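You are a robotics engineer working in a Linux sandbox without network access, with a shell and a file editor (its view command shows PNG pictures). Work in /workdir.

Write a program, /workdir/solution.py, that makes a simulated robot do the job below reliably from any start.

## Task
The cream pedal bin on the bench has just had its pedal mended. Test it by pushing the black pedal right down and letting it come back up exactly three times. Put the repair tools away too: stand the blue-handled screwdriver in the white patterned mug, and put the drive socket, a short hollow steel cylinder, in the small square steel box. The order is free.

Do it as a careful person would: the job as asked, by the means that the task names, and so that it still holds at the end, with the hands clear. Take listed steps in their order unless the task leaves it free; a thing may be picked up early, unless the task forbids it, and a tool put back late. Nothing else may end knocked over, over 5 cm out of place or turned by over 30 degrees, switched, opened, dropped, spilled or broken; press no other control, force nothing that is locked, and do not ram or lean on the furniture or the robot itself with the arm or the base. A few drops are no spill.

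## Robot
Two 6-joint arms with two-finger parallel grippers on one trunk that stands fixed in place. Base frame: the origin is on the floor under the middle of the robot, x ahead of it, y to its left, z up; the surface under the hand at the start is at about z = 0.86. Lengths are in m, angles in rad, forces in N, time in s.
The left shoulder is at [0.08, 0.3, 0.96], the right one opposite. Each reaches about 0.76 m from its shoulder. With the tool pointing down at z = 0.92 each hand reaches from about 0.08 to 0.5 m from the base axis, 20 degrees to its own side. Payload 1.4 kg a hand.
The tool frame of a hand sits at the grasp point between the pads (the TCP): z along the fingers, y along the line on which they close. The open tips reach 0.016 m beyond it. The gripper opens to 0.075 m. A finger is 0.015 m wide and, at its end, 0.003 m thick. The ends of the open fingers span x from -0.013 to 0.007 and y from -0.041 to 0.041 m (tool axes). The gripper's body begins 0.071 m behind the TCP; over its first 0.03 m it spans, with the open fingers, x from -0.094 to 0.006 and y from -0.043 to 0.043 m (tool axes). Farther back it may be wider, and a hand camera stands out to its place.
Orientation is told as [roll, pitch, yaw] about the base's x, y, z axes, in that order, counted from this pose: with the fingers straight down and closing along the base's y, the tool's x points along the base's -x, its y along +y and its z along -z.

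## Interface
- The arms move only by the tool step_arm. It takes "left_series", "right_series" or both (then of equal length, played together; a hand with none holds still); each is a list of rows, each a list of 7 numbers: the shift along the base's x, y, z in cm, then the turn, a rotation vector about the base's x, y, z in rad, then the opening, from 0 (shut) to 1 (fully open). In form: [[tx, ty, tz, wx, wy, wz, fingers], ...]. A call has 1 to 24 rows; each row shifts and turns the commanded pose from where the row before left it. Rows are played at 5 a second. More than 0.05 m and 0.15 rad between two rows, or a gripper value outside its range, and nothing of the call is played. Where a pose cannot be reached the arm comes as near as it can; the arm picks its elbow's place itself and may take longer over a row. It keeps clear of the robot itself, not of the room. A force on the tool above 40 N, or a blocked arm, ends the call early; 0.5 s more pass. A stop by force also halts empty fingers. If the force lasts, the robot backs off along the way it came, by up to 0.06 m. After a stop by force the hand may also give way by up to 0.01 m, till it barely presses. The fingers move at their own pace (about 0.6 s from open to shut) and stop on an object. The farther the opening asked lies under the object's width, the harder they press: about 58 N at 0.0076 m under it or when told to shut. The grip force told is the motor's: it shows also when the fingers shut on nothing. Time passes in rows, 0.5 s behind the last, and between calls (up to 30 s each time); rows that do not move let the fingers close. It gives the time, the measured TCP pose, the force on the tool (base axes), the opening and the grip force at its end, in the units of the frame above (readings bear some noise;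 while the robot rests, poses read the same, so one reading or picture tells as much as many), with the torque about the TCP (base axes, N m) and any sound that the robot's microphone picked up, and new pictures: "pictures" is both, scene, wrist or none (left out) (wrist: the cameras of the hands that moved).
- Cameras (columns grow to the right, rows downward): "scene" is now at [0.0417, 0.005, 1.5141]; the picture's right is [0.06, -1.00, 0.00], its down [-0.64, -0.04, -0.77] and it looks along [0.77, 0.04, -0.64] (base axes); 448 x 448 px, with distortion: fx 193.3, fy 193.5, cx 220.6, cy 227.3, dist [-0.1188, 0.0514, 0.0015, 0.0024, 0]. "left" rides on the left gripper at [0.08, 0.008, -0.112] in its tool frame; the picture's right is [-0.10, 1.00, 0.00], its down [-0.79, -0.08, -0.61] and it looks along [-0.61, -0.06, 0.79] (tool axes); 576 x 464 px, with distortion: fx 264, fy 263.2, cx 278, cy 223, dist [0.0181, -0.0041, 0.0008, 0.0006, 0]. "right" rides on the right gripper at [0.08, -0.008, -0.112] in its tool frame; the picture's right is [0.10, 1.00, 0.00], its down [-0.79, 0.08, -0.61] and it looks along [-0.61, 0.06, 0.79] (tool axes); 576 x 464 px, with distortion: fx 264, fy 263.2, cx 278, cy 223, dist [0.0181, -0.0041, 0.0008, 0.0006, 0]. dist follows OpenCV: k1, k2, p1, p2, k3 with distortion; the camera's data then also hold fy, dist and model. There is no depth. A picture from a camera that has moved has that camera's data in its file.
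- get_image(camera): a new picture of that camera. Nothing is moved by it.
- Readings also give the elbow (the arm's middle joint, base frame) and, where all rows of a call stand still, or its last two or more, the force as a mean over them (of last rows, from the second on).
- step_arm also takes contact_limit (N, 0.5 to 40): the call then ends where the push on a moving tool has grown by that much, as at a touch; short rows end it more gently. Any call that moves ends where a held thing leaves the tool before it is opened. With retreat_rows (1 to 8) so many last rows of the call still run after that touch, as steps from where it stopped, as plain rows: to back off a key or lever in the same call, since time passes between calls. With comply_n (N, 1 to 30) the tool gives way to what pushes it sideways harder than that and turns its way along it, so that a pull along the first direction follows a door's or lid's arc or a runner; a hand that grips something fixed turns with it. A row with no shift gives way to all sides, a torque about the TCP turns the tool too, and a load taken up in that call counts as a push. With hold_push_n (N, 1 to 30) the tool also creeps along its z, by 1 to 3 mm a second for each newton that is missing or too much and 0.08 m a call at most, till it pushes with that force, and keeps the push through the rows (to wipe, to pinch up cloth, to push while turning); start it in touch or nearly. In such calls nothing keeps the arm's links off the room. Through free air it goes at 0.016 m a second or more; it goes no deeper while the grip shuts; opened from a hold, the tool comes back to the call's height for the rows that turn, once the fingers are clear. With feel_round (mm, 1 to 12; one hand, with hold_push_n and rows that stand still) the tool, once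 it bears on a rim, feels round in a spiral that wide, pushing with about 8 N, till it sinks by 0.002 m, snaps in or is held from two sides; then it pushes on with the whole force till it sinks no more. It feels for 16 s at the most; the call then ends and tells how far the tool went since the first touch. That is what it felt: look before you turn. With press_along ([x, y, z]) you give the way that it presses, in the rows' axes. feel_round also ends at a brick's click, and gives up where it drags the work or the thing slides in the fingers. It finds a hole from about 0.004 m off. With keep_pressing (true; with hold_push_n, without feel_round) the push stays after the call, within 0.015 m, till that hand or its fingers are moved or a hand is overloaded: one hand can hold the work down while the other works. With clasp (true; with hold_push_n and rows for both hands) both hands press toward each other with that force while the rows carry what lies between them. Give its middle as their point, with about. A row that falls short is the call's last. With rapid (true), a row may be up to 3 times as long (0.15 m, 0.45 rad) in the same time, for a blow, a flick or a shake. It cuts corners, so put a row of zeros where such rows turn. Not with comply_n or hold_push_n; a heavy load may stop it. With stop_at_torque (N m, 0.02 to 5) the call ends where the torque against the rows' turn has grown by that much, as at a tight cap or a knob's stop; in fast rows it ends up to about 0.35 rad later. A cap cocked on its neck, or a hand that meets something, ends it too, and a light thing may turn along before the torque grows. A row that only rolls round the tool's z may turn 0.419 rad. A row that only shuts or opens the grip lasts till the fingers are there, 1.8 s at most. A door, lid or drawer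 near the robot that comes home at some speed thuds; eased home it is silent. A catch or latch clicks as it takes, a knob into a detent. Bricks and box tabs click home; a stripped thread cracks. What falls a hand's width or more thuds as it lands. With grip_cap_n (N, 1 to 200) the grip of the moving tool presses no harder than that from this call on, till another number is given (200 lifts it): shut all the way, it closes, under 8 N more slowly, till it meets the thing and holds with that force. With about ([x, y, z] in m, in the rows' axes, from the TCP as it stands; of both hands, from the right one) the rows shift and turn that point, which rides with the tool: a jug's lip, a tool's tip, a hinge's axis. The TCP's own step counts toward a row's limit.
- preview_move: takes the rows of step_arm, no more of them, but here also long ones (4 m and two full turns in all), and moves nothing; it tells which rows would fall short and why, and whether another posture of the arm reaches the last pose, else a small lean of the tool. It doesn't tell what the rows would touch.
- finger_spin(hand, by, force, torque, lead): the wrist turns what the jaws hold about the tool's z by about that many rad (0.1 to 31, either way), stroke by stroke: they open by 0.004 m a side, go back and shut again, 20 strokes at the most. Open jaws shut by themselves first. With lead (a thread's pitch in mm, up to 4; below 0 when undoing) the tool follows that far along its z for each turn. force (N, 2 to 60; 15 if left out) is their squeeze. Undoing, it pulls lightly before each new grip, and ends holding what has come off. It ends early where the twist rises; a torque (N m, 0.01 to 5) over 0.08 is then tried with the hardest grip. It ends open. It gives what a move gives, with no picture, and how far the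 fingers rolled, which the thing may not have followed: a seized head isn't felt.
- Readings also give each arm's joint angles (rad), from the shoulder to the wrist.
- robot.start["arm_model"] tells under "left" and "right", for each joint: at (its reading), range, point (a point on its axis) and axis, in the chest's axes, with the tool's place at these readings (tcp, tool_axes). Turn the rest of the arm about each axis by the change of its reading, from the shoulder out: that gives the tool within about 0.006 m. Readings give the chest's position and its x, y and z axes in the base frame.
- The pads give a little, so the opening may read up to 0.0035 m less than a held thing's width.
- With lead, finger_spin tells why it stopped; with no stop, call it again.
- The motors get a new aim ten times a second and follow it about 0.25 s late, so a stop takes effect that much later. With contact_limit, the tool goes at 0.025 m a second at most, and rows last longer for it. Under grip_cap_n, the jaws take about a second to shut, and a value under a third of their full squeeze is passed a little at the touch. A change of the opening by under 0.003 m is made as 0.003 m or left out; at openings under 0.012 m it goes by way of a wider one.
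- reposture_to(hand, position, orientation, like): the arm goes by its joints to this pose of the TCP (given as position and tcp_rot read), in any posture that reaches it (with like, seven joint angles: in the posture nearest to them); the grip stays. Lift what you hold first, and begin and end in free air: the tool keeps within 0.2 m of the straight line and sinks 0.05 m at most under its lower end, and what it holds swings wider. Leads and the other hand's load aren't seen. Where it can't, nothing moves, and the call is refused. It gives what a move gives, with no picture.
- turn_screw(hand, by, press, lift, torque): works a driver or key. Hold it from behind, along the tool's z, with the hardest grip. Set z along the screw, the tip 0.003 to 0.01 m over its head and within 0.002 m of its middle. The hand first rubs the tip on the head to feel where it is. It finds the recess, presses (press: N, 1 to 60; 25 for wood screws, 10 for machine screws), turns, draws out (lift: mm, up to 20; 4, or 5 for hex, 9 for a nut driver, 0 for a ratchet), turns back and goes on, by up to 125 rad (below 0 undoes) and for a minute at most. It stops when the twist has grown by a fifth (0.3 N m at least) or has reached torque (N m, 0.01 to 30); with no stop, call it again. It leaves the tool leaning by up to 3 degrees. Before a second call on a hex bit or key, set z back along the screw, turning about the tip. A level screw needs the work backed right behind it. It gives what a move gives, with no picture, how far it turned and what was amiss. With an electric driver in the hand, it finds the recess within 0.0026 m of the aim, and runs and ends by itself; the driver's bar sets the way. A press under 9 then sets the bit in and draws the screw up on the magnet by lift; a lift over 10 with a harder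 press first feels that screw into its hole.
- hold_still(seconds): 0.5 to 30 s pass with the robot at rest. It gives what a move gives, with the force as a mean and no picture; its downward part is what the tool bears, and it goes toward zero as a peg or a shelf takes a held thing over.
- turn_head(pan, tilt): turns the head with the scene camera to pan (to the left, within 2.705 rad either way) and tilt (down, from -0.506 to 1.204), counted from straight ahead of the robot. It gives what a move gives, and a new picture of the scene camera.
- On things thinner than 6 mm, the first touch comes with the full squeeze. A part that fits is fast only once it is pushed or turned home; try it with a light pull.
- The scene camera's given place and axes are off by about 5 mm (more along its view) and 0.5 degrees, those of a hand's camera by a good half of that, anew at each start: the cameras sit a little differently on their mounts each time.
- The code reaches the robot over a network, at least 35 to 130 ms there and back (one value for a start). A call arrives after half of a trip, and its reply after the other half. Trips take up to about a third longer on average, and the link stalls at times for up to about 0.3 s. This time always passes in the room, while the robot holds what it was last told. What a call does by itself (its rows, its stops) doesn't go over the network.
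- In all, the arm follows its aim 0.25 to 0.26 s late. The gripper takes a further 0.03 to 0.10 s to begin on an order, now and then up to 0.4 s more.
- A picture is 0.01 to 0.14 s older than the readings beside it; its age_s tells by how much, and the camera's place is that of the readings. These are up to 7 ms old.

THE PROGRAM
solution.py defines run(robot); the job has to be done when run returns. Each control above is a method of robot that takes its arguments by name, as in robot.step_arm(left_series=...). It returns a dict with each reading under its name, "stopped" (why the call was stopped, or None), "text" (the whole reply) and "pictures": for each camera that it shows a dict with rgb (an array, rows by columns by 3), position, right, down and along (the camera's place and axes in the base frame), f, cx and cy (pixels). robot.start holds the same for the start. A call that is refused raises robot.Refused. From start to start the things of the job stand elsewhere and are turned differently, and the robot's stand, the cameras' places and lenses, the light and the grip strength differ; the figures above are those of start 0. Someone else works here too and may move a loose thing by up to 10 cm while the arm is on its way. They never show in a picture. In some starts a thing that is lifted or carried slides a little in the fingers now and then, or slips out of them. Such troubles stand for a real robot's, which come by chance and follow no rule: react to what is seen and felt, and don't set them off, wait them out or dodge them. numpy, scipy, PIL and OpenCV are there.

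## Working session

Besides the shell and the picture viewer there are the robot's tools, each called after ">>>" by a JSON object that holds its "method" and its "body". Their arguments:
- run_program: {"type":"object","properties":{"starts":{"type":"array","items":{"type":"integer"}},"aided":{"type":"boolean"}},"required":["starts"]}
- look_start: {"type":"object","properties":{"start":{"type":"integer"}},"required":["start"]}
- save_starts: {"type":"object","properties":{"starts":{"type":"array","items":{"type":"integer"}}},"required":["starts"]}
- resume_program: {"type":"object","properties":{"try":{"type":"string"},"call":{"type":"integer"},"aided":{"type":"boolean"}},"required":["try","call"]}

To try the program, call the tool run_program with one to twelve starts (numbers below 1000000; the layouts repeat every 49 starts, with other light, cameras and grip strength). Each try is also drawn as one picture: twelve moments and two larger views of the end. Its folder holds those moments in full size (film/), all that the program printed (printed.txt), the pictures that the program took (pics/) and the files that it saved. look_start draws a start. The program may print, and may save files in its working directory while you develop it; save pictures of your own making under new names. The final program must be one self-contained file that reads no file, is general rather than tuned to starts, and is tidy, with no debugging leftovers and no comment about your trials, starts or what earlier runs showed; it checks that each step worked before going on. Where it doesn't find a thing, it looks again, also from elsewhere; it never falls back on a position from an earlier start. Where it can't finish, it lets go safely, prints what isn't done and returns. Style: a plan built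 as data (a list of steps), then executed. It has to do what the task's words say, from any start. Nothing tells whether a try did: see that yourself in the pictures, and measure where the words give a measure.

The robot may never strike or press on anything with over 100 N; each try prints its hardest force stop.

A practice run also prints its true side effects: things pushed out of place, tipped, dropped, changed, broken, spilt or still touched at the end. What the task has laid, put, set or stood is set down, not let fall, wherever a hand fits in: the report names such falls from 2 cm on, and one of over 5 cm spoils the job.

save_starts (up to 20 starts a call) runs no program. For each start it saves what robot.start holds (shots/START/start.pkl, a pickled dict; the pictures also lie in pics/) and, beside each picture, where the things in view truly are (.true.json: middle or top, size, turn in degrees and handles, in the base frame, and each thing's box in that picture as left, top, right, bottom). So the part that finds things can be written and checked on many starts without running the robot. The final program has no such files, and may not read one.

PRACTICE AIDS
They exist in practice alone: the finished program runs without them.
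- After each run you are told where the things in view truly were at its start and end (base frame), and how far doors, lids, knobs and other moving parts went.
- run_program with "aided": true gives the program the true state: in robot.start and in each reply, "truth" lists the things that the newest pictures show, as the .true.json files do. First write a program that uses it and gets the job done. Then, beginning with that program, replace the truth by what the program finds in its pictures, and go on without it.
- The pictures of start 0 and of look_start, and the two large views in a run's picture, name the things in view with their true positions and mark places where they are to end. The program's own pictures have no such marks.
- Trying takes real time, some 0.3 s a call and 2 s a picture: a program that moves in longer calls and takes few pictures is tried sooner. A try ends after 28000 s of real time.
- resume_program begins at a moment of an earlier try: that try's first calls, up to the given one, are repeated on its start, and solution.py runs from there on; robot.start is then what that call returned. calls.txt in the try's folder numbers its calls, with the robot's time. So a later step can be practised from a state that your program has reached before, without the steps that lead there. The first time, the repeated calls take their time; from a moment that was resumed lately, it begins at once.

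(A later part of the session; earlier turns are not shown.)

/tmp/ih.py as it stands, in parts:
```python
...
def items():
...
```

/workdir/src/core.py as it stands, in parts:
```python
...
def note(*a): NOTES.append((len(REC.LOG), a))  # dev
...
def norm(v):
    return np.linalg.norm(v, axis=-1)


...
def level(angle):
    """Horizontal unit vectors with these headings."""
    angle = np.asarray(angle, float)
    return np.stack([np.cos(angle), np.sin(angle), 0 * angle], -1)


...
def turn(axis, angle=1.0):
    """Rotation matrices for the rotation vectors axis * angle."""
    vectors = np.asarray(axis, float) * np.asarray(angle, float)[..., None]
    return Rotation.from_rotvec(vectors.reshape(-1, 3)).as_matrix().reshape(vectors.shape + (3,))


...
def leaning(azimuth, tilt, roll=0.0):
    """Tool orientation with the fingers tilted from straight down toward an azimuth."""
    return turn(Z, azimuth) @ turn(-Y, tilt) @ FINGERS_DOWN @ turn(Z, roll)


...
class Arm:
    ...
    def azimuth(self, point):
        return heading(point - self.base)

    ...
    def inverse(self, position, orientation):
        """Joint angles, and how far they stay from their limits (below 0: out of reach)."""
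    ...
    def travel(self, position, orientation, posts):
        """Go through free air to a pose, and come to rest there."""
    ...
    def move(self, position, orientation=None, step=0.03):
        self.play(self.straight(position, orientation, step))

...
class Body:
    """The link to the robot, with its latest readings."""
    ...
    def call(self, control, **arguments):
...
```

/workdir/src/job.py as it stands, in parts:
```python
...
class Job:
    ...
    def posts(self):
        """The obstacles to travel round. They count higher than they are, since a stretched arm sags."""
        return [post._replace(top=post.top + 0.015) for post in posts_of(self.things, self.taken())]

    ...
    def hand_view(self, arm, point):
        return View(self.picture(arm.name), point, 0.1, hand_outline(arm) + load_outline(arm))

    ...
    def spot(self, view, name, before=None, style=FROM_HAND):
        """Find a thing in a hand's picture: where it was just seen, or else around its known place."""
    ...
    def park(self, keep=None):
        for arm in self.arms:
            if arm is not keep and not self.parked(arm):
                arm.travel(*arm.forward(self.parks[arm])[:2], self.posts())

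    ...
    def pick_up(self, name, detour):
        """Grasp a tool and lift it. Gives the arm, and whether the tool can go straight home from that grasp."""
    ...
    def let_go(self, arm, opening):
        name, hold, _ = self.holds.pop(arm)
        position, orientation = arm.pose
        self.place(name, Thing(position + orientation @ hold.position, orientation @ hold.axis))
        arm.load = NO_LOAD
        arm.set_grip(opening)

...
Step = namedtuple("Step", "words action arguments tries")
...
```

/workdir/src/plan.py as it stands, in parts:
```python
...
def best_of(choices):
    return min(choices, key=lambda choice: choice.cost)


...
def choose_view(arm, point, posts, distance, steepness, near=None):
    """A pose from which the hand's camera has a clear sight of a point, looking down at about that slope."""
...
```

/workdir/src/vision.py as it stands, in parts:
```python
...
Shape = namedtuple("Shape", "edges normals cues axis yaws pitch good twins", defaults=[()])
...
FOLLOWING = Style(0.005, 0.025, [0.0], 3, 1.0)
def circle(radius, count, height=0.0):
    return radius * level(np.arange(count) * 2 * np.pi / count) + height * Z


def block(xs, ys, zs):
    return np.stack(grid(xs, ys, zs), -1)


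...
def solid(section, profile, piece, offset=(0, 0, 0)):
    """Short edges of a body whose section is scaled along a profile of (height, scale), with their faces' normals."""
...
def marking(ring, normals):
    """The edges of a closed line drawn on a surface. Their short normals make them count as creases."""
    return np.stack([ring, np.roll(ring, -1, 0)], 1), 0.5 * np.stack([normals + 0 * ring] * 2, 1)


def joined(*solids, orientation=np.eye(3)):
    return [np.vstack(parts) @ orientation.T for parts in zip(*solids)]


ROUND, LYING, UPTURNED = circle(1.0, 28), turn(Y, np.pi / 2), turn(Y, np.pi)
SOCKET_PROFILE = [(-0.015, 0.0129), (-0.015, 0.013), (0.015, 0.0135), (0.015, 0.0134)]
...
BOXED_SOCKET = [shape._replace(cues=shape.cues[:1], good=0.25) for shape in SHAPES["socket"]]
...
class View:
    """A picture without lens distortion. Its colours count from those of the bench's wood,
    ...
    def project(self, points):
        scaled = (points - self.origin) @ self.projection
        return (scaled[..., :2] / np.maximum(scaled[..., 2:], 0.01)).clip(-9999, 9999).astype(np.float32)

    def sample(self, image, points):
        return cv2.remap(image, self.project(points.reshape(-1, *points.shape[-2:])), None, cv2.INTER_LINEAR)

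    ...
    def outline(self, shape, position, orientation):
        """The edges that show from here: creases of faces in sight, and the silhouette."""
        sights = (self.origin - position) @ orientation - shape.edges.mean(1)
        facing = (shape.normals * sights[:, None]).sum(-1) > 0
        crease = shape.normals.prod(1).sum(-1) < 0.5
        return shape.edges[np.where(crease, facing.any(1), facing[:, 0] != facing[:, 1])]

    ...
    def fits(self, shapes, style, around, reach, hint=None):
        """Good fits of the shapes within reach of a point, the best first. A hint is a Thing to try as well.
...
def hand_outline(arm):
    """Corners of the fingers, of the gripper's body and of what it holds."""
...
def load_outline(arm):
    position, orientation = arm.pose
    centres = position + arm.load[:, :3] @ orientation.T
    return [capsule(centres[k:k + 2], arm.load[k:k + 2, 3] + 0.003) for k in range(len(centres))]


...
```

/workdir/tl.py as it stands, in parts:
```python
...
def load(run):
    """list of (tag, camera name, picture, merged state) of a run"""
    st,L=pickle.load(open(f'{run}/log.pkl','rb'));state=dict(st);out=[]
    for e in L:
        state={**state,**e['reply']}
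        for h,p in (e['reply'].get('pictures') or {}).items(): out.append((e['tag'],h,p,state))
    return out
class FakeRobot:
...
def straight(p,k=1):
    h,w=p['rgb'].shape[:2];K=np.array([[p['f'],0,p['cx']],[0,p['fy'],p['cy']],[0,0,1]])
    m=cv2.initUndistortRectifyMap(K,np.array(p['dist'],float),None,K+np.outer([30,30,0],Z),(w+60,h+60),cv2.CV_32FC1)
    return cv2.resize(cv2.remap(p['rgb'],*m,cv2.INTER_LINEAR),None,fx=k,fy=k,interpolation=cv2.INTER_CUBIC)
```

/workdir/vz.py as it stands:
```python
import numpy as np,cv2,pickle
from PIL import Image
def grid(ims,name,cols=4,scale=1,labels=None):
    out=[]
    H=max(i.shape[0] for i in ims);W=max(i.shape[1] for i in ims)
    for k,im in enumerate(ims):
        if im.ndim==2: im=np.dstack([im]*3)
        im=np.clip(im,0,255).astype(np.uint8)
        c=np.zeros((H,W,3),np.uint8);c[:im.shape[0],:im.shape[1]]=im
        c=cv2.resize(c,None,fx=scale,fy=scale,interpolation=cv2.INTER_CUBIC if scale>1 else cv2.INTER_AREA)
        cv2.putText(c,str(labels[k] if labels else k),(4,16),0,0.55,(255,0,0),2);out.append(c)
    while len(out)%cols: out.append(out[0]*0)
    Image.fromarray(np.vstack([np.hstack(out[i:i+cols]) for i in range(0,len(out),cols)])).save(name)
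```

```bash
cd /workdir; export OMP_NUM_THREADS=1 OPENBLAS_NUM_THREADS=1; cat > /tmp/b2.py <<'E'
import sys;sys.path.insert(0,'/workdir')
from tl import *
from vision import *
from vz import grid as G
B=[s._replace(good=0.05) for s in BOXED_SOCKET];ims=[];lab=[]
for r in sys.argv[1:]:
    run=glob.glob('/workdir/runs/'+r)[0];N=pickle.load(open(run+'/notes.pkl','rb'));st,L=pickle.load(open(run+'/log.pkl','rb'));state=dict(st)
    c={i:n[2] for i,n in N if n[:2]==['spot','box'] and n[2]};full=[i for i,n in N if n[0]=='boxed']
    for i,e in enumerate(L):
        state.update(e['reply'])
        if i+1 in (min(c),max(c)):
            (h,p),=e['reply']['pictures'].items();arm=[a for a in Body(FakeRobot(state)).arms if a.name==h][0]
            if i+1 not in full: arm.load=np.array([[0,0,0.004,0.018]])
            v=View(p,c[i+1][1],0.1,hand_outline(arm)+load_outline(arm))
            f=v.fits(B,FOLLOWING,c[i+1][1]+0.018*Z,0.028)[0]
            im=straight(p).copy();im=cv2.resize(im,None,fx=2,fy=2,interpolation=cv2.INTER_CUBIC)
            E=v.project(f.position+v.outline(f.shape,f.position,f.orientation)@f.orientation.T)*2
            for a,b in E[::2]: cv2.circle(im,tuple(a.astype(int)),1,(255,0,0),-1)
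            u=(v.project(c[i+1][1][None]+0.012*Z)[0]*2).astype(int)
            ims.append(im[max(u[1]-150,0):u[1]+150,max(u[0]-150,0):u[0]+150]);lab.append(f'{r[-4:]} {f.score:.2f}')
G(ims,'viz/a.png',4,1,lab)
E
grep -n "def straight" -A6 tl.py; python /tmp/b2.py 030_start1006 030_start1007 031_start984 032_start1005 030_start988 033_start1016
```

```text
46:def straight(p,k=1):
47-    h,w=p['rgb'].shape[:2];K=np.array([[p['f'],0,p['cx']],[0,p['fy'],p['cy']],[0,0,1]])
48-    m=cv2.initUndistortRectifyMap(K,np.array(p['dist'],float),None,K+np.outer([30,30,0],Z),(w+60,h+60),cv2.CV_32FC1)
49-    return cv2.resize(cv2.remap(p['rgb'],*m,cv2.INTER_LINEAR),None,fx=k,fy=k,interpolation=cv2.INTER_CUBIC)
```

View /workdir/viz/a.png

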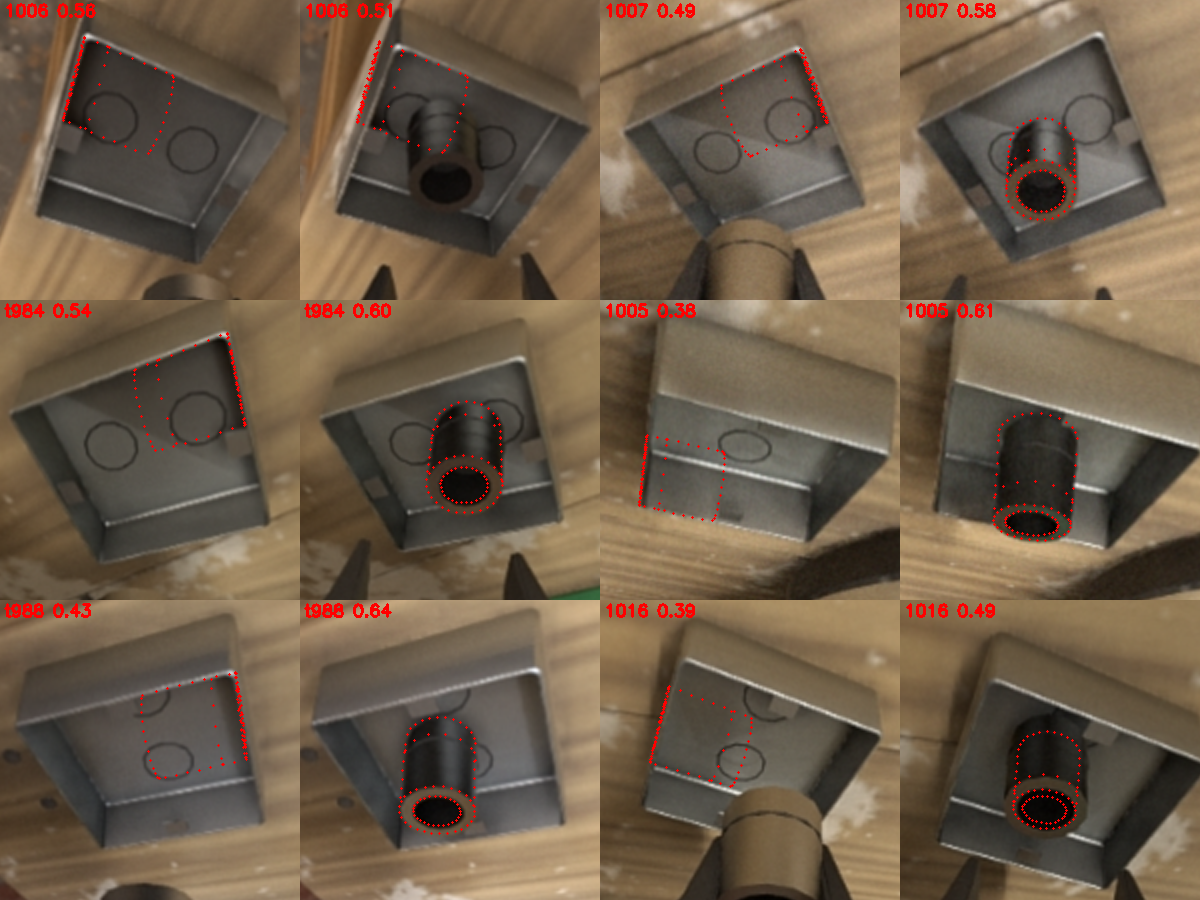

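```bash
cd /workdir; export OMP_NUM_THREADS=1 OPENBLAS_NUM_THREADS=1; cat > src/extra.py <<'E'

def box_looks(self):
    for d,st in ((0.17,1.25),(0.2,1.0)):
        v=best_of(choose_view(arm,self.things["box"].position,self.posts(),d,st) for arm in self.arms)
        v.arm.travel(v.position,v.orientation,self.posts())
        try: self.spot(self.hand_view(v.arm,self.things["box"].position),"box")
        except Trouble: pass
    self.park()
def topple(self):
    box_looks(self)
    note("topple")
    arm,_=self.pick_up("socket",4)
    rng=np.random.default_rng(int(self.things["socket"].position[0]*1e6))
    p=self.things["box"].position;out=level(arm.azimuth(p))
    for tilt in (1.3,1.2,1.1,1.0):
        R=leaning(arm.azimuth(p)+rng.uniform(-0.5,0.5),0.3,rng.choice([-1,1])*1.57)
        R=turn(np.cross(out,Z),tilt-0.3)@R
        if arm.inverse(p+0.065*Z,R)[1]>0.05: break
    arm.travel(p+0.065*Z-0.008*out,R,self.posts())
    self.let_go(arm,0.05)
    self.body.call("hold_still",seconds=2)
    arm.move(arm.aim[0]+0.05*Z);self.stowed.add("socket")
    box_looks(self)
PLAN=PLAN[:2]+[Step("topple",topple,(),1)]
E
python build.py dev
```

```text
1351 lines
```

>>> {"method": "run_program", "body": {"starts": [980,983,984,987,988,989,991,993,1001,1005,1018,1027]}}

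```text
start 980: the program ran to its end; ended at 56 s after 34 calls; force stops 0; side effects: none; picture: runs/036_start980/film.png
truly, at the start (base frame, m): pedal middle [0.618, 0.05, 0.899], turned to -0.0 degrees (shut 0.0, open 6.0); 70 mm blue screwdriver middle [0.529, 0.141, 0.873], turned 16.0 degrees; site mug top [0.757, 0.302, 0.866], turned 80.0 degrees; 19 mm drive socket middle [0.387, -0.068, 0.875], turned 139.0 degrees; steel back box top [0.458, -0.152, 0.863], turned 125.0 degrees; steel back box middle [0.458, -0.152, 0.872], turned 125.0 degrees; voltage pen middle [0.679, -0.288, 0.87], turned 85.0 degrees; patterned mug middle [0.76, 0.32, 0.913], turned 80.0 degrees; pedal bin middle [0.768, 0.05, 1.032], turned -90.0 degrees
truly, at the end (base frame, m): pedal middle [0.618, 0.05, 0.899], turned to -0.0 degrees (shut 0.0, open 6.0); 70 mm blue screwdriver middle [0.529, 0.141, 0.873], turned 16.0 degrees; site mug top [0.757, 0.302, 0.866], turned 80.0 degrees; 19 mm drive socket middle [0.442, -0.14, 0.876], turned -57.0 degrees; steel back box top [0.458, -0.151, 0.863], turned 125.0 degrees; stud finder middle [0.41, 0.67, 0.874], turned -80.0 degrees
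truly, parts that move: pedal turns from 0 (shut) to 6 (open) degrees: -0 at the start, -0 to -0 on the way, -0 at the end; voltage pen switch turns from 0 (shut) to 40 (open) degrees: -0 at the start, -0 to -0 on the way, -0 at the end
All done.

start 983: the program ran to its end; ended at 58 s after 33 calls; force stops 0; side effects: none; picture: runs/036_start983/film.png
truly, at the start (base frame, m): pedal middle [0.6, 0.071, 0.899], turned to -0.0 degrees (shut 0.0, open 6.0); 70 mm blue screwdriver middle [0.459, 0.23, 0.873], turned 127.0 degrees; 19 mm drive socket middle [0.481, -0.124, 0.875], turned 79.0 degrees; steel back box top [0.486, -0.214, 0.863], turned -176.0 degrees; steel back box middle [0.486, -0.214, 0.872], turned -176.0 degrees; patterned mug middle [0.557, 0.424, 0.913], turned 77.0 degrees; voltage pen middle [0.661, -0.267, 0.87], turned 85.0 degrees; stud finder middle [0.51, 0.57, 0.874], turned -80.0 degrees; pedal bin middle [0.75, 0.071, 1.032], turned -90.0 degrees
truly, at the end (base frame, m): pedal middle [0.6, 0.071, 0.899], turned to -0.0 degrees (shut 0.0, open 6.0); 70 mm blue screwdriver middle [0.459, 0.23, 0.873], turned 127.0 degrees; site mug top [0.553, 0.406, 0.866], turned 77.0 degrees; 19 mm drive socket middle [0.483, -0.197, 0.876], turned -79.0 degrees; steel back box top [0.49, -0.214, 0.863], turned -175.0 degrees; stud finder middle [0.51, 0.57, 0.874], turned -80.0 degrees; extractor nozzle middle [0.451, 0.877, 0.889], turned 1.0 degrees; patterned mug middle [0.557, 0.424, 0.913], turned 77.0 degrees
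truly, parts that move: pedal turns from 0 (shut) to 6 (open) degrees: -0 at the start, -0 to -0 on the way, -0 at the end; voltage pen switch turns from 0 (shut) to 40 (open) degrees: -0 at the start, -0 to -0 on the way, -0 at the end; stud finder switch turns from 0 (shut) to 40 (open) degrees: -0 at the start, -0 to -0 on the way, -0 at the end; pedal bin lid turns from 0 (shut) to 94 (open) degrees: -0 at the start, -0 to -0 on the way, -0 at the end
All done.

start 984: the program ran to its end; ended at 55 s after 35 calls; force stops 0; side effects: none; picture: runs/036_start984/film.png
truly, at the start (base frame, m): pedal middle [0.6, -0.068, 0.899], turned to -0.0 degrees (shut 0.0, open 6.0); 70 mm blue screwdriver middle [0.449, 0.048, 0.873], turned -66.0 degrees; site mug top [0.753, 0.189, 0.866], turned 162.0 degrees; 19 mm drive socket middle [0.524, -0.113, 0.875], turned 37.0 degrees; steel back box middle [0.535, -0.407, 0.872], turned -102.0 degrees; stud finder middle [0.51, 0.52, 0.874], turned -80.0 degrees; voltage pen middle [0.661, -0.406, 0.87], turned 85.0 degrees; voltage pen switch middle [0.656, -0.459, 0.884], turned to -0.0 degrees (shut 0.0, open 40.0); patterned mug middle [0.735, 0.195, 0.913], turned 162.0 degrees; pedal bin middle [0.75, -0.068, 1.032], turned -90.0 degrees
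truly, at the end (base frame, m): pedal middle [0.6, -0.068, 0.899], turned to -0.0 degrees (shut 0.0, open 6.0); 70 mm blue screwdriver middle [0.449, 0.048, 0.873], turned -66.0 degrees; site mug top [0.753, 0.189, 0.866], turned 162.0 degrees; 19 mm drive socket middle [0.627, -0.436, 0.872], turned 56.0 degrees; steel back box top [0.535, -0.407, 0.863], turned -102.0 degrees; stud finder middle [0.51, 0.52, 0.874], turned -80.0 degrees; extractor nozzle middle [0.451, 0.827, 0.889], turned 1.0 degrees; steel back box middle [0.535, -0.407, 0.872], turned -102.0 degrees
truly, parts that move: pedal turns from 0 (shut) to 6 (open) degrees: -0 at the start, -0 to -0 on the way, -0 at the end; voltage pen switch turns from 0 (shut) to 40 (open) degrees: -0 at the start, -0 to -0 on the way, -0 at the end; pedal bin lid turns from 0 (shut) to 94 (open) degrees: -0 at the start, -0 to -0 on the way, -0 at the end
All done.

start 987: the program ran to its end; ended at 58 s after 36 calls; force stops 0; side effects: none; picture: runs/036_start987/film.png
truly, at the start (base frame, m): pedal middle [0.669, -0.05, 0.899], turned to -0.0 degrees (shut 0.0, open 6.0); 70 mm blue screwdriver middle [0.585, 0.156, 0.873], turned -116.0 degrees; site mug top [0.704, 0.178, 0.866], turned -20.0 degrees; 19 mm drive socket middle [0.455, -0.108, 0.875], turned 178.0 degrees; steel back box middle [0.625, -0.397, 0.872], turned 132.0 degrees; stud finder middle [0.51, 0.57, 0.874], turned -80.0 degrees; patterned mug middle [0.721, 0.172, 0.913], turned -20.0 degrees; voltage pen middle [0.73, -0.388, 0.87], turned 85.0 degrees; voltage pen switch middle [0.725, -0.441, 0.884], turned to -0.0 degrees (shut 0.0, open 40.0)
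truly, at the end (base frame, m): pedal middle [0.669, -0.05, 0.899], turned to -0.0 degrees (shut 0.0, open 6.0); 70 mm blue screwdriver middle [0.585, 0.156, 0.873], turned -116.0 degrees; site mug top [0.704, 0.178, 0.866], turned -20.0 degrees; 19 mm drive socket middle [0.643, -0.393, 0.876], turned -27.0 degrees; steel back box top [0.627, -0.395, 0.863], turned 132.0 degrees; stud finder middle [0.51, 0.57, 0.874], turned -80.0 degrees
truly, parts that move: pedal turns from 0 (shut) to 6 (open) degrees: -0 at the start, -0 to -0 on the way, -0 at the end; voltage pen switch turns from 0 (shut) to 40 (open) degrees: -0 at the start, -0 to -0 on the way, -0 at the end; stud finder switch turns from 0 (shut) to 40 (open) degrees: -0 at the start, -0 to -0 on the way, -0 at the end
All done.

start 988: the program ran to its end; ended at 59 s after 36 calls; force stops 0; side effects: none; picture: runs/036_start988/film.png
truly, at the start (base frame, m): pedal middle [0.65, -0.162, 0.899], turned to -0.0 degrees (shut 0.0, open 6.0); 70 mm blue screwdriver middle [0.555, -0.067, 0.873], turned 11.0 degrees; site mug top [0.742, 0.166, 0.866], turned -85.0 degrees; 19 mm drive socket middle [0.619, -0.362, 0.875], turned 10.0 degrees; steel back box top [0.489, -0.457, 0.863], turned 179.0 degrees; steel back box middle [0.489, -0.457, 0.872], turned 179.0 degrees; stud finder switch middle [0.558, 0.52, 0.893], turned to -0.0 degrees (shut 0.0, open 40.0); stud finder middle [0.56, 0.52, 0.874], turned -80.0 degrees; patterned mug middle [0.744, 0.147, 0.913], turned -85.0 degrees; voltage pen middle [0.711, -0.5, 0.87], turned 85.0 degrees; voltage pen switch middle [0.706, -0.553, 0.884], turned to -0.0 degrees (shut 0.0, open 40.0); pedal bin middle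 [0.8, -0.162, 1.032], turned -90.0 degrees
truly, at the end (base frame, m): pedal middle [0.65, -0.162, 0.899], turned to -0.0 degrees (shut 0.0, open 6.0); 70 mm blue screwdriver middle [0.555, -0.067, 0.873], turned 11.0 degrees; site mug top [0.742, 0.166, 0.866], turned -85.0 degrees; 19 mm drive socket middle [0.655, -0.516, 0.872], turned -124.0 degrees; steel back box top [0.489, -0.457, 0.863], turned 179.0 degrees; steel back box middle [0.489, -0.457, 0.872], turned 179.0 degrees; stud finder switch middle [0.558, 0.52, 0.893], turned to -0.0 degrees (shut 0.0, open 40.0); stud finder middle [0.56, 0.52, 0.874], turned -80.0 degrees; extractor nozzle middle [0.501, 0.827, 0.889], turned 1.0 degrees
truly, parts that move: pedal turns from 0 (shut) to 6 (open) degrees: -0 at the start, -0 to -0 on the way, -0 at the end; stud finder switch turns from 0 (shut) to 40 (open) degrees: -0 at the start, -0 to -0 on the way, -0 at the end; voltage pen switch turns from 0 (shut) to 40 (open) degrees: -0 at the start, -0 to -0 on the way, -0 at the end; pedal bin lid turns from 0 (shut) to 94 (open) degrees: -0 at the start, -0 to -0 on the way, -0 at the end
All done.

start 989: the program ran to its end; ended at 59 s after 35 calls; force stops 0; side effects: none; picture: runs/036_start989/film.png
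truly, at the start (base frame, m): pedal middle [0.6, -0.042, 0.899], turned to -0.0 degrees (shut 0.0, open 6.0); 70 mm blue screwdriver middle [0.422, 0.263, 0.873], turned 105.0 degrees; site mug top [0.638, 0.29, 0.866], turned -20.0 degrees; 19 mm drive socket middle [0.422, -0.104, 0.875], turned 17.0 degrees; steel back box top [0.539, -0.221, 0.863], turned -135.0 degrees; steel back box middle [0.539, -0.221, 0.872], turned -135.0 degrees; voltage pen middle [0.661, -0.38, 0.87], turned 85.0 degrees; patterned mug middle [0.656, 0.284, 0.913], turned -20.0 degrees; pedal bin middle [0.75, -0.042, 1.032], turned -90.0 degrees
truly, at the end (base frame, m): pedal middle [0.6, -0.042, 0.899], turned to -0.0 degrees (shut 0.0, open 6.0); 70 mm blue screwdriver middle [0.422, 0.263, 0.873], turned 105.0 degrees; 19 mm drive socket middle [0.664, -0.191, 0.872], turned 92.0 degrees; steel back box top [0.539, -0.221, 0.863], turned -135.0 degrees; stud finder middle [0.51, 0.62, 0.874], turned -80.0 degrees; extractor nozzle middle [0.451, 0.927, 0.889], turned 1.0 degrees
truly, parts that move: pedal turns from 0 (shut) to 6 (open) degrees: -0 at the start, -0 to -0 on the way, -0 at the end; pedal bin lid turns from 0 (shut) to 94 (open) degrees: -0 at the start, -0 to -0 on the way, -0 at the end; voltage pen switch turns from 0 (shut) to 40 (open) degrees: -0 at the start, -0 to -0 on the way, -0 at the end; stud finder switch turns from 0 (shut) to 40 (open) degrees: -0 at the start, -0 to -0 on the way, -0 at the end
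All done.

start 991: the program ran to its end; ended at 55 s after 35 calls; force stops 0; side effects: none; picture: runs/036_start991/film.png
truly, at the start (base frame, m): pedal middle [0.6, 0.014, 0.899], turned to -0.0 degrees (shut 0.0, open 6.0); 70 mm blue screwdriver middle [0.457, 0.154, 0.873], turned -11.0 degrees; site mug top [0.716, 0.327, 0.866], turned -58.0 degrees; 19 mm drive socket middle [0.434, -0.036, 0.875], turned -180.0 degrees; steel back box top [0.462, -0.159, 0.863], turned -101.0 degrees; steel back box middle [0.462, -0.159, 0.872], turned -101.0 degrees; voltage pen middle [0.661, -0.324, 0.87], turned 85.0 degrees; stud finder middle [0.51, 0.57, 0.874], turned -80.0 degrees; patterned mug middle [0.726, 0.311, 0.913], turned -58.0 degrees
truly, at the end (base frame, m): pedal middle [0.6, 0.014, 0.899], turned to -0.0 degrees (shut 0.0, open 6.0); 70 mm blue screwdriver middle [0.457, 0.154, 0.873], turned -11.0 degrees; site mug top [0.716, 0.327, 0.866], turned -58.0 degrees; 19 mm drive socket middle [0.444, -0.17, 0.876], turned -104.0 degrees; steel back box top [0.46, -0.159, 0.863], turned -102.0 degrees; stud finder middle [0.51, 0.57, 0.874], turned -80.0 degrees; extractor nozzle middle [0.451, 0.877, 0.889], turned 1.0 degrees
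truly, parts that move: pedal turns from 0 (shut) to 6 (open) degrees: -0 at the start, -0 to -0 on the way, -0 at the end; pedal bin lid turns from 0 (shut) to 94 (open) degrees: -0 at the start, -0 to -0 on the way, -0 at the end; voltage pen switch turns from 0 (shut) to 40 (open) degrees: -0 at the start, -0 to -0 on the way, -0 at the end; stud finder switch turns from 0 (shut) to 40 (open) degrees: -0 at the start, -0 to -0 on the way, -0 at the end
All done.

start 993: the program ran to its end; ended at 57 s after 34 calls; force stops 0; side effects: none; picture: runs/036_start993/film.png
truly, at the start (base frame, m): pedal middle [0.6, 0.07, 0.899], turned to -0.0 degrees (shut 0.0, open 6.0); 70 mm blue screwdriver middle [0.465, 0.305, 0.873], turned 101.0 degrees; site mug top [0.566, 0.276, 0.866], turned 77.0 degrees; 19 mm drive socket middle [0.53, -0.054, 0.875], turned 100.0 degrees; steel back box top [0.491, -0.139, 0.863], turned 152.0 degrees; patterned mug middle [0.57, 0.294, 0.913], turned 77.0 degrees; steel back box middle [0.491, -0.139, 0.872], turned 152.0 degrees; voltage pen middle [0.661, -0.268, 0.87], turned 85.0 degrees; stud finder middle [0.51, 0.57, 0.874], turned -80.0 degrees; pedal bin middle [0.75, 0.07, 1.032], turned -90.0 degrees
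truly, at the end (base frame, m): pedal middle [0.6, 0.07, 0.899], turned to -0.0 degrees (shut 0.0, open 6.0); 70 mm blue screwdriver middle [0.465, 0.305, 0.873], turned 101.0 degrees; site mug top [0.566, 0.276, 0.866], turned 77.0 degrees; 19 mm drive socket middle [0.583, -0.039, 0.872], turned -168.0 degrees; steel back box top [0.491, -0.139, 0.863], turned 152.0 degrees; stud finder middle [0.51, 0.57, 0.874], turned -80.0 degrees; extractor nozzle middle [0.451, 0.877, 0.889], turned 1.0 degrees
truly, parts that move: pedal turns from 0 (shut) to 6 (open) degrees: -0 at the start, -0 to -0 on the way, -0 at the end; pedal bin lid turns from 0 (shut) to 94 (open) degrees: -0 at the start, -0 to -0 on the way, -0 at the end; voltage pen switch turns from 0 (shut) to 40 (open) degrees: -0 at the start, -0 to -0 on the way, -0 at the end; stud finder switch turns from 0 (shut) to 40 (open) degrees: -0 at the start, -0 to -0 on the way, -0 at the end
All done.

start 1001: the program ran to its end; ended at 56 s after 34 calls; force stops 0; side effects: none; picture: runs/036_start1001/film.png
truly, at the start (base frame, m): pedal middle [0.609, 0.05, 0.899], turned to -0.0 degrees (shut 0.0, open 6.0); 70 mm blue screwdriver middle [0.453, 0.251, 0.873], turned 48.0 degrees; site mug top [0.763, 0.344, 0.866], turned -159.0 degrees; 19 mm drive socket middle [0.549, -0.184, 0.875], turned 104.0 degrees; steel back box top [0.49, -0.285, 0.863], turned -169.0 degrees; steel back box middle [0.49, -0.285, 0.872], turned -169.0 degrees; voltage pen middle [0.67, -0.288, 0.87], turned 85.0 degrees; patterned mug middle [0.746, 0.337, 0.913], turned -159.0 degrees; pedal bin middle [0.759, 0.05, 1.032], turned -90.0 degrees
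truly, at the end (base frame, m): pedal middle [0.609, 0.05, 0.899], turned to -0.0 degrees (shut 0.0, open 6.0); 70 mm blue screwdriver middle [0.453, 0.251, 0.873], turned 48.0 degrees; site mug top [0.763, 0.344, 0.866], turned -159.0 degrees; 19 mm drive socket middle [0.491, -0.293, 0.876], turned -15.0 degrees; steel back box top [0.492, -0.29, 0.863], turned -169.0 degrees; stud finder switch middle [0.408, 0.67, 0.893], turned to -0.0 degrees (shut 0.0, open 40.0); stud finder middle [0.41, 0.67, 0.874], turned -80.0 degrees; steel back box middle [0.492, -0.29, 0.872], turned -169.0 degrees
truly, parts that move: pedal turns from 0 (shut) to 6 (open) degrees: -0 at the start, -0 to -0 on the way, -0 at the end; stud finder switch turns from 0 (shut) to 40 (open) degrees: -0 at the start, -0 to -0 on the way, -0 at the end; voltage pen switch turns from 0 (shut) to 40 (open) degrees: -0 at the start, -0 to -0 on the way, -0 at the end; pedal bin lid turns from 0 (shut) to 94 (open) degrees: -0 at the start, -0 to -0 on the way, -0 at the end
All done.

start 1005: the program ran to its end; ended at 63 s after 37 calls; force stops 0; side effects: none; picture: runs/036_start1005/film.png
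truly, at the start (base frame, m): pedal middle [0.663, -0.05, 0.899], turned to -0.0 degrees (shut 0.0, open 6.0); 70 mm blue screwdriver middle [0.453, 0.272, 0.873], turned -58.0 degrees; site mug top [0.671, 0.342, 0.866], turned 10.0 degrees; 19 mm drive socket middle [0.581, -0.072, 0.875], turned 3.0 degrees; steel back box top [0.691, -0.237, 0.863], turned 1.0 degrees; steel back box middle [0.691, -0.237, 0.872], turned 1.0 degrees; voltage pen middle [0.724, -0.388, 0.87], turned 85.0 degrees; stud finder middle [0.51, 0.57, 0.874], turned -80.0 degrees; patterned mug middle [0.689, 0.345, 0.913], turned 10.0 degrees
truly, at the end (base frame, m): pedal middle [0.663, -0.05, 0.899], turned to -0.0 degrees (shut 0.0, open 6.0); 70 mm blue screwdriver middle [0.453, 0.272, 0.873], turned -58.0 degrees; site mug top [0.671, 0.342, 0.866], turned 10.0 degrees; 19 mm drive socket middle [0.712, -0.231, 0.876], turned 4.0 degrees; steel back box top [0.693, -0.233, 0.863], turned 2.0 degrees; stud finder middle [0.51, 0.57, 0.874], turned -80.0 degrees; extractor nozzle middle [0.451, 0.877, 0.889], turned 1.0 degrees
truly, parts that move: pedal turns from 0 (shut) to 6 (open) degrees: -0 at the start, -0 to -0 on the way, -0 at the end; pedal bin lid turns from 0 (shut) to 94 (open) degrees: -0 at the start, -0 to -0 on the way, -0 at the end; stud finder switch turns from 0 (shut) to 40 (open) degrees: -0 at the start, -0 to -0 on the way, -0 at the end
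All done.

start 1018: the program ran to its end; ended at 53 s after 35 calls; force stops 0; side effects: none; picture: runs/036_start1018/film.png
truly, at the start (base frame, m): pedal middle [0.612, -0.05, 0.899], turned to -0.0 degrees (shut 0.0, open 6.0); 70 mm blue screwdriver middle [0.478, 0.243, 0.873], turned -83.0 degrees; site mug top [0.736, 0.225, 0.866], turned -27.0 degrees; 19 mm drive socket middle [0.376, -0.129, 0.875], turned 148.0 degrees; steel back box top [0.481, -0.289, 0.863], turned 32.0 degrees; steel back box middle [0.481, -0.289, 0.872], turned 32.0 degrees; stud finder middle [0.46, 0.57, 0.874], turned -80.0 degrees; voltage pen middle [0.673, -0.388, 0.87], turned 85.0 degrees; patterned mug middle [0.753, 0.216, 0.913], turned -27.0 degrees; pedal bin middle [0.762, -0.05, 1.032], turned -90.0 degrees
truly, at the end (base frame, m): pedal middle [0.612, -0.05, 0.899], turned to -0.0 degrees (shut 0.0, open 6.0); 70 mm blue screwdriver middle [0.478, 0.243, 0.873], turned -83.0 degrees; site mug top [0.736, 0.225, 0.866], turned -27.0 degrees; 19 mm drive socket middle [0.431, -0.211, 0.872], turned 41.0 degrees; steel back box top [0.481, -0.289, 0.863], turned 32.0 degrees; stud finder switch middle [0.458, 0.57, 0.893], turned to -0.0 degrees (shut 0.0, open 40.0); stud finder middle [0.46, 0.57, 0.874], turned -80.0 degrees; steel back box middle [0.481, -0.289, 0.872], turned 32.0 degrees
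truly, parts that move: pedal turns from 0 (shut) to 6 (open) degrees: -0 at the start, -0 to -0 on the way, -0 at the end; stud finder switch turns from 0 (shut) to 40 (open) degrees: -0 at the start, -0 to -0 on the way, -0 at the end; pedal bin lid turns from 0 (shut) to 94 (open) degrees: -0 at the start, -0 to -0 on the way, -0 at the end; voltage pen switch turns from 0 (shut) to 40 (open) degrees: -0 at the start, -0 to -0 on the way, -0 at the end
All done.

start 1027: the program ran to its end; ended at 56 s after 37 calls; force stops 0; side effects: none; picture: runs/036_start1027/film.png
truly, at the start (base frame, m): pedal middle [0.6, 0.098, 0.899], turned to -0.0 degrees (shut 0.0, open 6.0); 70 mm blue screwdriver middle [0.523, 0.29, 0.873], turned -79.0 degrees; site mug top [0.709, 0.367, 0.866], turned -134.0 degrees; 19 mm drive socket middle [0.551, -0.012, 0.875], turned -147.0 degrees; steel back box top [0.497, -0.204, 0.863], turned 86.0 degrees; steel back box middle [0.497, -0.204, 0.872], turned 86.0 degrees; voltage pen middle [0.661, -0.24, 0.87], turned 85.0 degrees; patterned mug middle [0.696, 0.354, 0.913], turned -134.0 degrees; pedal bin middle [0.75, 0.098, 1.032], turned -90.0 degrees
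truly, at the end (base frame, m): pedal middle [0.6, 0.098, 0.899], turned to -0.0 degrees (shut 0.0, open 6.0); 70 mm blue screwdriver middle [0.523, 0.29, 0.873], turned -79.0 degrees; site mug top [0.709, 0.367, 0.866], turned -134.0 degrees; 19 mm drive socket middle [0.493, -0.187, 0.879], turned -107.0 degrees; steel back box top [0.496, -0.202, 0.863], turned 85.0 degrees; stud finder middle [0.51, 0.62, 0.874], turned -80.0 degrees; extractor nozzle middle [0.451, 0.927, 0.889], turned 1.0 degrees
truly, parts that move: pedal turns from 0 (shut) to 6 (open) degrees: -0 at the start, -0 to -0 on the way, -0 at the end; voltage pen switch turns from 0 (shut) to 40 (open) degrees: -0 at the start, -0 to -0 on the way, -0 at the end; pedal bin lid turns from 0 (shut) to 94 (open) degrees: -0 at the start, -0 to -0 on the way, -0 at the end
All done.
```

```bash
cd /workdir; export OMP_NUM_THREADS=1 OPENBLAS_NUM_THREADS=1; mv src/extra.py extra_topple.py; cp keep/solution_035.py solution.py; cat > /tmp/b3.py <<'E'
"""dataset of box pictures: (tag, picture, hidden, box fit, kind)"""
import sys;sys.path.insert(0,'/workdir')
from tl import *
from vision import *
D=[]
for run in sorted(glob.glob('/workdir/runs/03[0-36]*/log.pkl')):
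    run=run[:-8];N=pickle.load(open(run+'/notes.pkl','rb'));st,L=pickle.load(open(run+'/log.pkl','rb'));state=dict(st)
    c={i:n[2] for i,n in N if n[:2]==['spot','box'] and n[2]};full=[i for i,n in N if n[0]=='boxed'];t=[i for i,n in N if n[0]=='topple'];s=int(run.split('start')[1])
    for i,e in enumerate(L):
        state.update(e['reply'])
        if i+1 in c:
            (h,p),=e['reply']['pictures'].items();arm=[a for a in Body(FakeRobot(state)).arms if a.name==h][0]
            if t: kind='empty' if i+1<=t[0] or s in(984,988,989,993,1018) else 'standing' if s==1027 else 'lying'
            else:
                kind='standing' if i+1 in full else 'empty'
                if kind=='empty': arm.load=np.array([[0,0,0.004,0.018]])
            D.append((run.split('/')[-1].replace('_start',':'),p,hand_outline(arm)+load_outline(arm),c[i+1][:3],kind))
pickle.dump(D,open('/tmp/boxes.pkl','wb'));print(len(D),[sum(d[4]==k for d in D) for k in('empty','standing','lying')])
from vz import grid as G
ims=[];lab=[]
for tag,p,hid,f,kind in D:
    if kind=='lying' or tag.startswith('036') and len(ims)%3==2:
        v=View(p,f[1],0.1,hid);im=cv2.resize(straight(p),None,fx=2,fy=2,interpolation=cv2.INTER_CUBIC);u=(v.project(f[1][None]+0.012*Z)[0]*2).astype(int)
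        ims.append(im[max(u[1]-130,0):u[1]+130,max(u[0]-130,0):u[0]+130]);lab.append(tag[4:]+kind)
G(ims,'viz/a.png',6,0.9,lab)
E
python /tmp/b3.py
```

```text
188 [128, 48, 12]
```

View /workdir/viz/a.png

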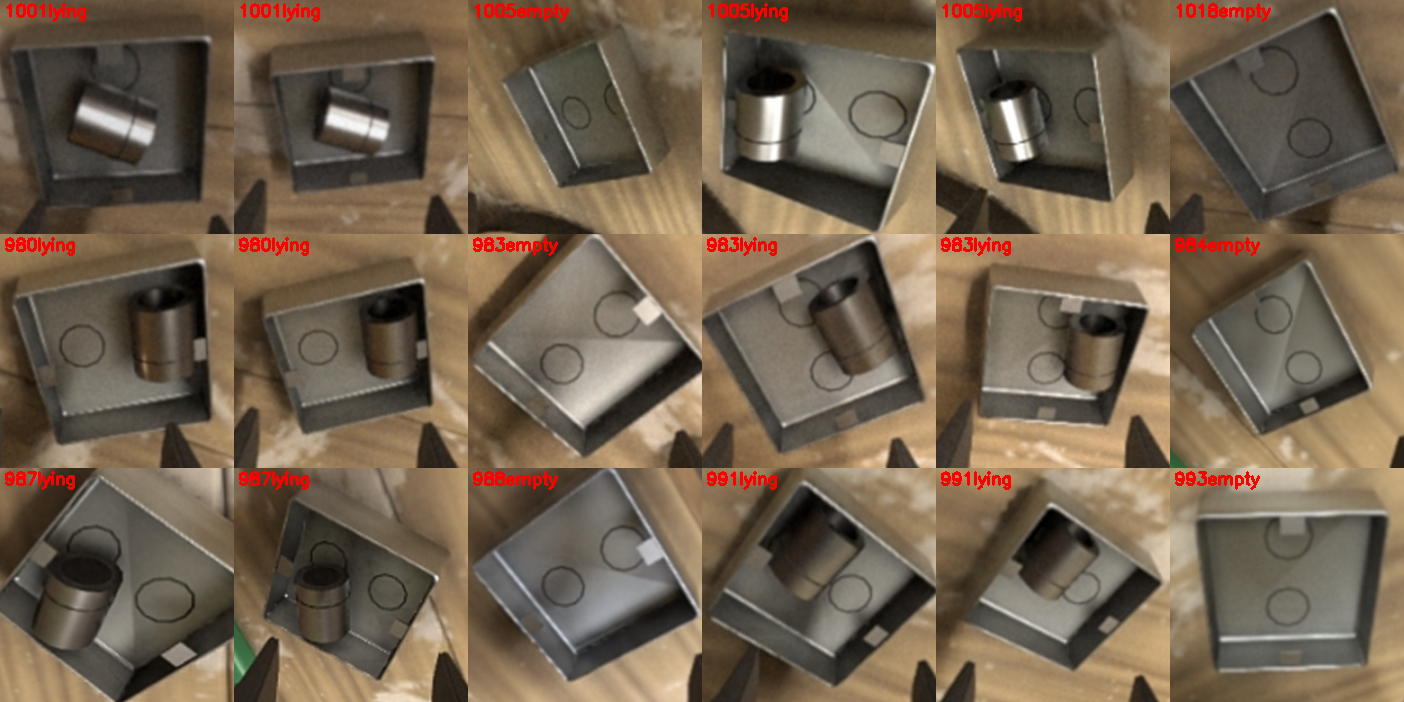

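```bash
cd /workdir; export OMP_NUM_THREADS=1 OPENBLAS_NUM_THREADS=1; cat > /tmp/b4.py <<'E'
import sys;sys.path.insert(0,'/workdir')
from tl import *
from vision import *
np.set_printoptions(precision=2,suppress=True,linewidth=220)
D=pickle.load(open('/tmp/boxes.pkl','rb'))[int(sys.argv[1])::2]
coarse=[solid(ROUND,SOCKET_PROFILE,0.0025),marking(circle(0.0132,28,-0.0075),ROUND)]
L0=BOXED_SOCKET[2]._replace(good=0.0)
L1=Shape(*joined(*coarse,orientation=LYING),L0.cues,*L0[3:])
fine=[solid(circle(1.0,14),SOCKET_PROFILE,0.002)]
out=[]
for tag,p,hid,f,kind in D:
    v=View(p,f[1],0.1,hid);mid=f[1]+0.018*Z
    def best(S):
        r=v.fits(S,FOLLOWING,mid,0.028);return r[0].score if r else 0
    st=best([s._replace(good=0) for s in BOXED_SOCKET[:2]])
    # floor in sight
    g=block(np.linspace(-0.029,0.029,30),np.linspace(-0.029,0.029,30),0.003);o=(v.origin-f[1])@f[2]
    top=g+(o-g)*(0.022/(o[2]-0.003));g=g[np.abs(top[:,:2]).max(1)<0.031];P=(f[1]+g@f[2].T)
    P=P[v.sample(v.seen,P)[0]>0.9]
    k=2*int(p['f']*0.0025/norm(o))+3
    light=cv2.medianBlur(np.clip(v.tones[...,0]*50+170,0,255).astype(np.uint8),k).astype(np.float32)/50
    l=v.sample(light,P)[0];c=v.sample(v.tones,P)[0][:,1]
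    out.append((tag,kind,st,best([L0]),best([L1]),np.ptp(np.percentile(l,[5,95])),np.ptp(np.percentile(c,[5,90])),len(P)))
pickle.dump(out,open(f'/tmp/b4_{sys.argv[1]}.pkl','wb'))
E
(python /tmp/b4.py 0 & python /tmp/b4.py 1; wait); python - <<'E'
import pickle,numpy as np
np.set_printoptions(precision=2,suppress=True,linewidth=220)
O=pickle.load(open('/tmp/b4_0.pkl','rb'))+pickle.load(open('/tmp/b4_1.pkl','rb'))
for k in('empty','standing','lying'):
    A=np.array([o[2:] for o in O if o[1]==k]);print(k,'\n',np.percentile(A,[0,10,50,90,97,100],axis=0).T)
for o in O:
    if o[1]=='lying': print(o[0],np.array(o[2:]))
E
```

```text
empty 
 [[  0.12   0.18   0.23   0.28   0.33   0.35]
 [  0.14   0.23   0.35   0.47   0.53   0.56]
 [  0.19   0.24   0.31   0.41   0.46   0.52]
 [  0.16   0.26   0.43   0.69   0.82   1.52]
 [  0.04   0.08   0.13   0.18   0.28   0.4 ]
 [174.   409.9  621.5  780.   840.19 870.  ]]
standing 
 [[  0.49   0.56   0.61   0.64   0.66   0.69]
 [  0.33   0.39   0.46   0.54   0.58   0.6 ]
 [  0.35   0.4    0.44   0.49   0.51   0.52]
 [  0.94   1.06   1.46   1.93   1.98   2.06]
 [  0.16   0.22   0.32   0.43   0.46   0.5 ]
 [425.   523.5  647.   780.9  784.   784.  ]]
lying 
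 [[  0.23   0.23   0.26   0.31   0.31   0.31]
 [  0.36   0.42   0.48   0.55   0.56   0.56]
 [  0.27   0.32   0.45   0.49   0.52   0.53]
 [  0.7    1.02   1.57   1.93   2.     2.03]
 [  0.21   0.24   0.31   0.48   0.51   0.52]
 [598.   691.   739.5  807.3  810.   810.  ]]
036:1001 [  0.23   0.36   0.32   1.52   0.46 780.  ]
036:1005 [  0.26   0.5    0.45   2.03   0.29 700.  ]
036:980 [  0.3    0.44   0.44   1.29   0.52 810.  ]
036:983 [  0.23   0.43   0.43   1.01   0.31 810.  ]
036:987 [  0.31   0.56   0.53   1.62   0.24 750.  ]
036:991 [  0.23   0.55   0.48   1.7    0.31 783.  ]
036:1001 [  0.3    0.42   0.27   1.67   0.34 720.  ]
036:1005 [  0.28   0.46   0.4    0.7    0.21 598.  ]
036:980 [  0.26   0.54   0.47   1.68   0.48 720.  ]
036:983 [  0.24   0.51   0.46   1.13   0.36 750.  ]
036:987 [  0.31   0.54   0.49   1.38   0.24 690.  ]
036:991 [  0.23   0.46   0.34   1.96   0.31 729.  ]
```

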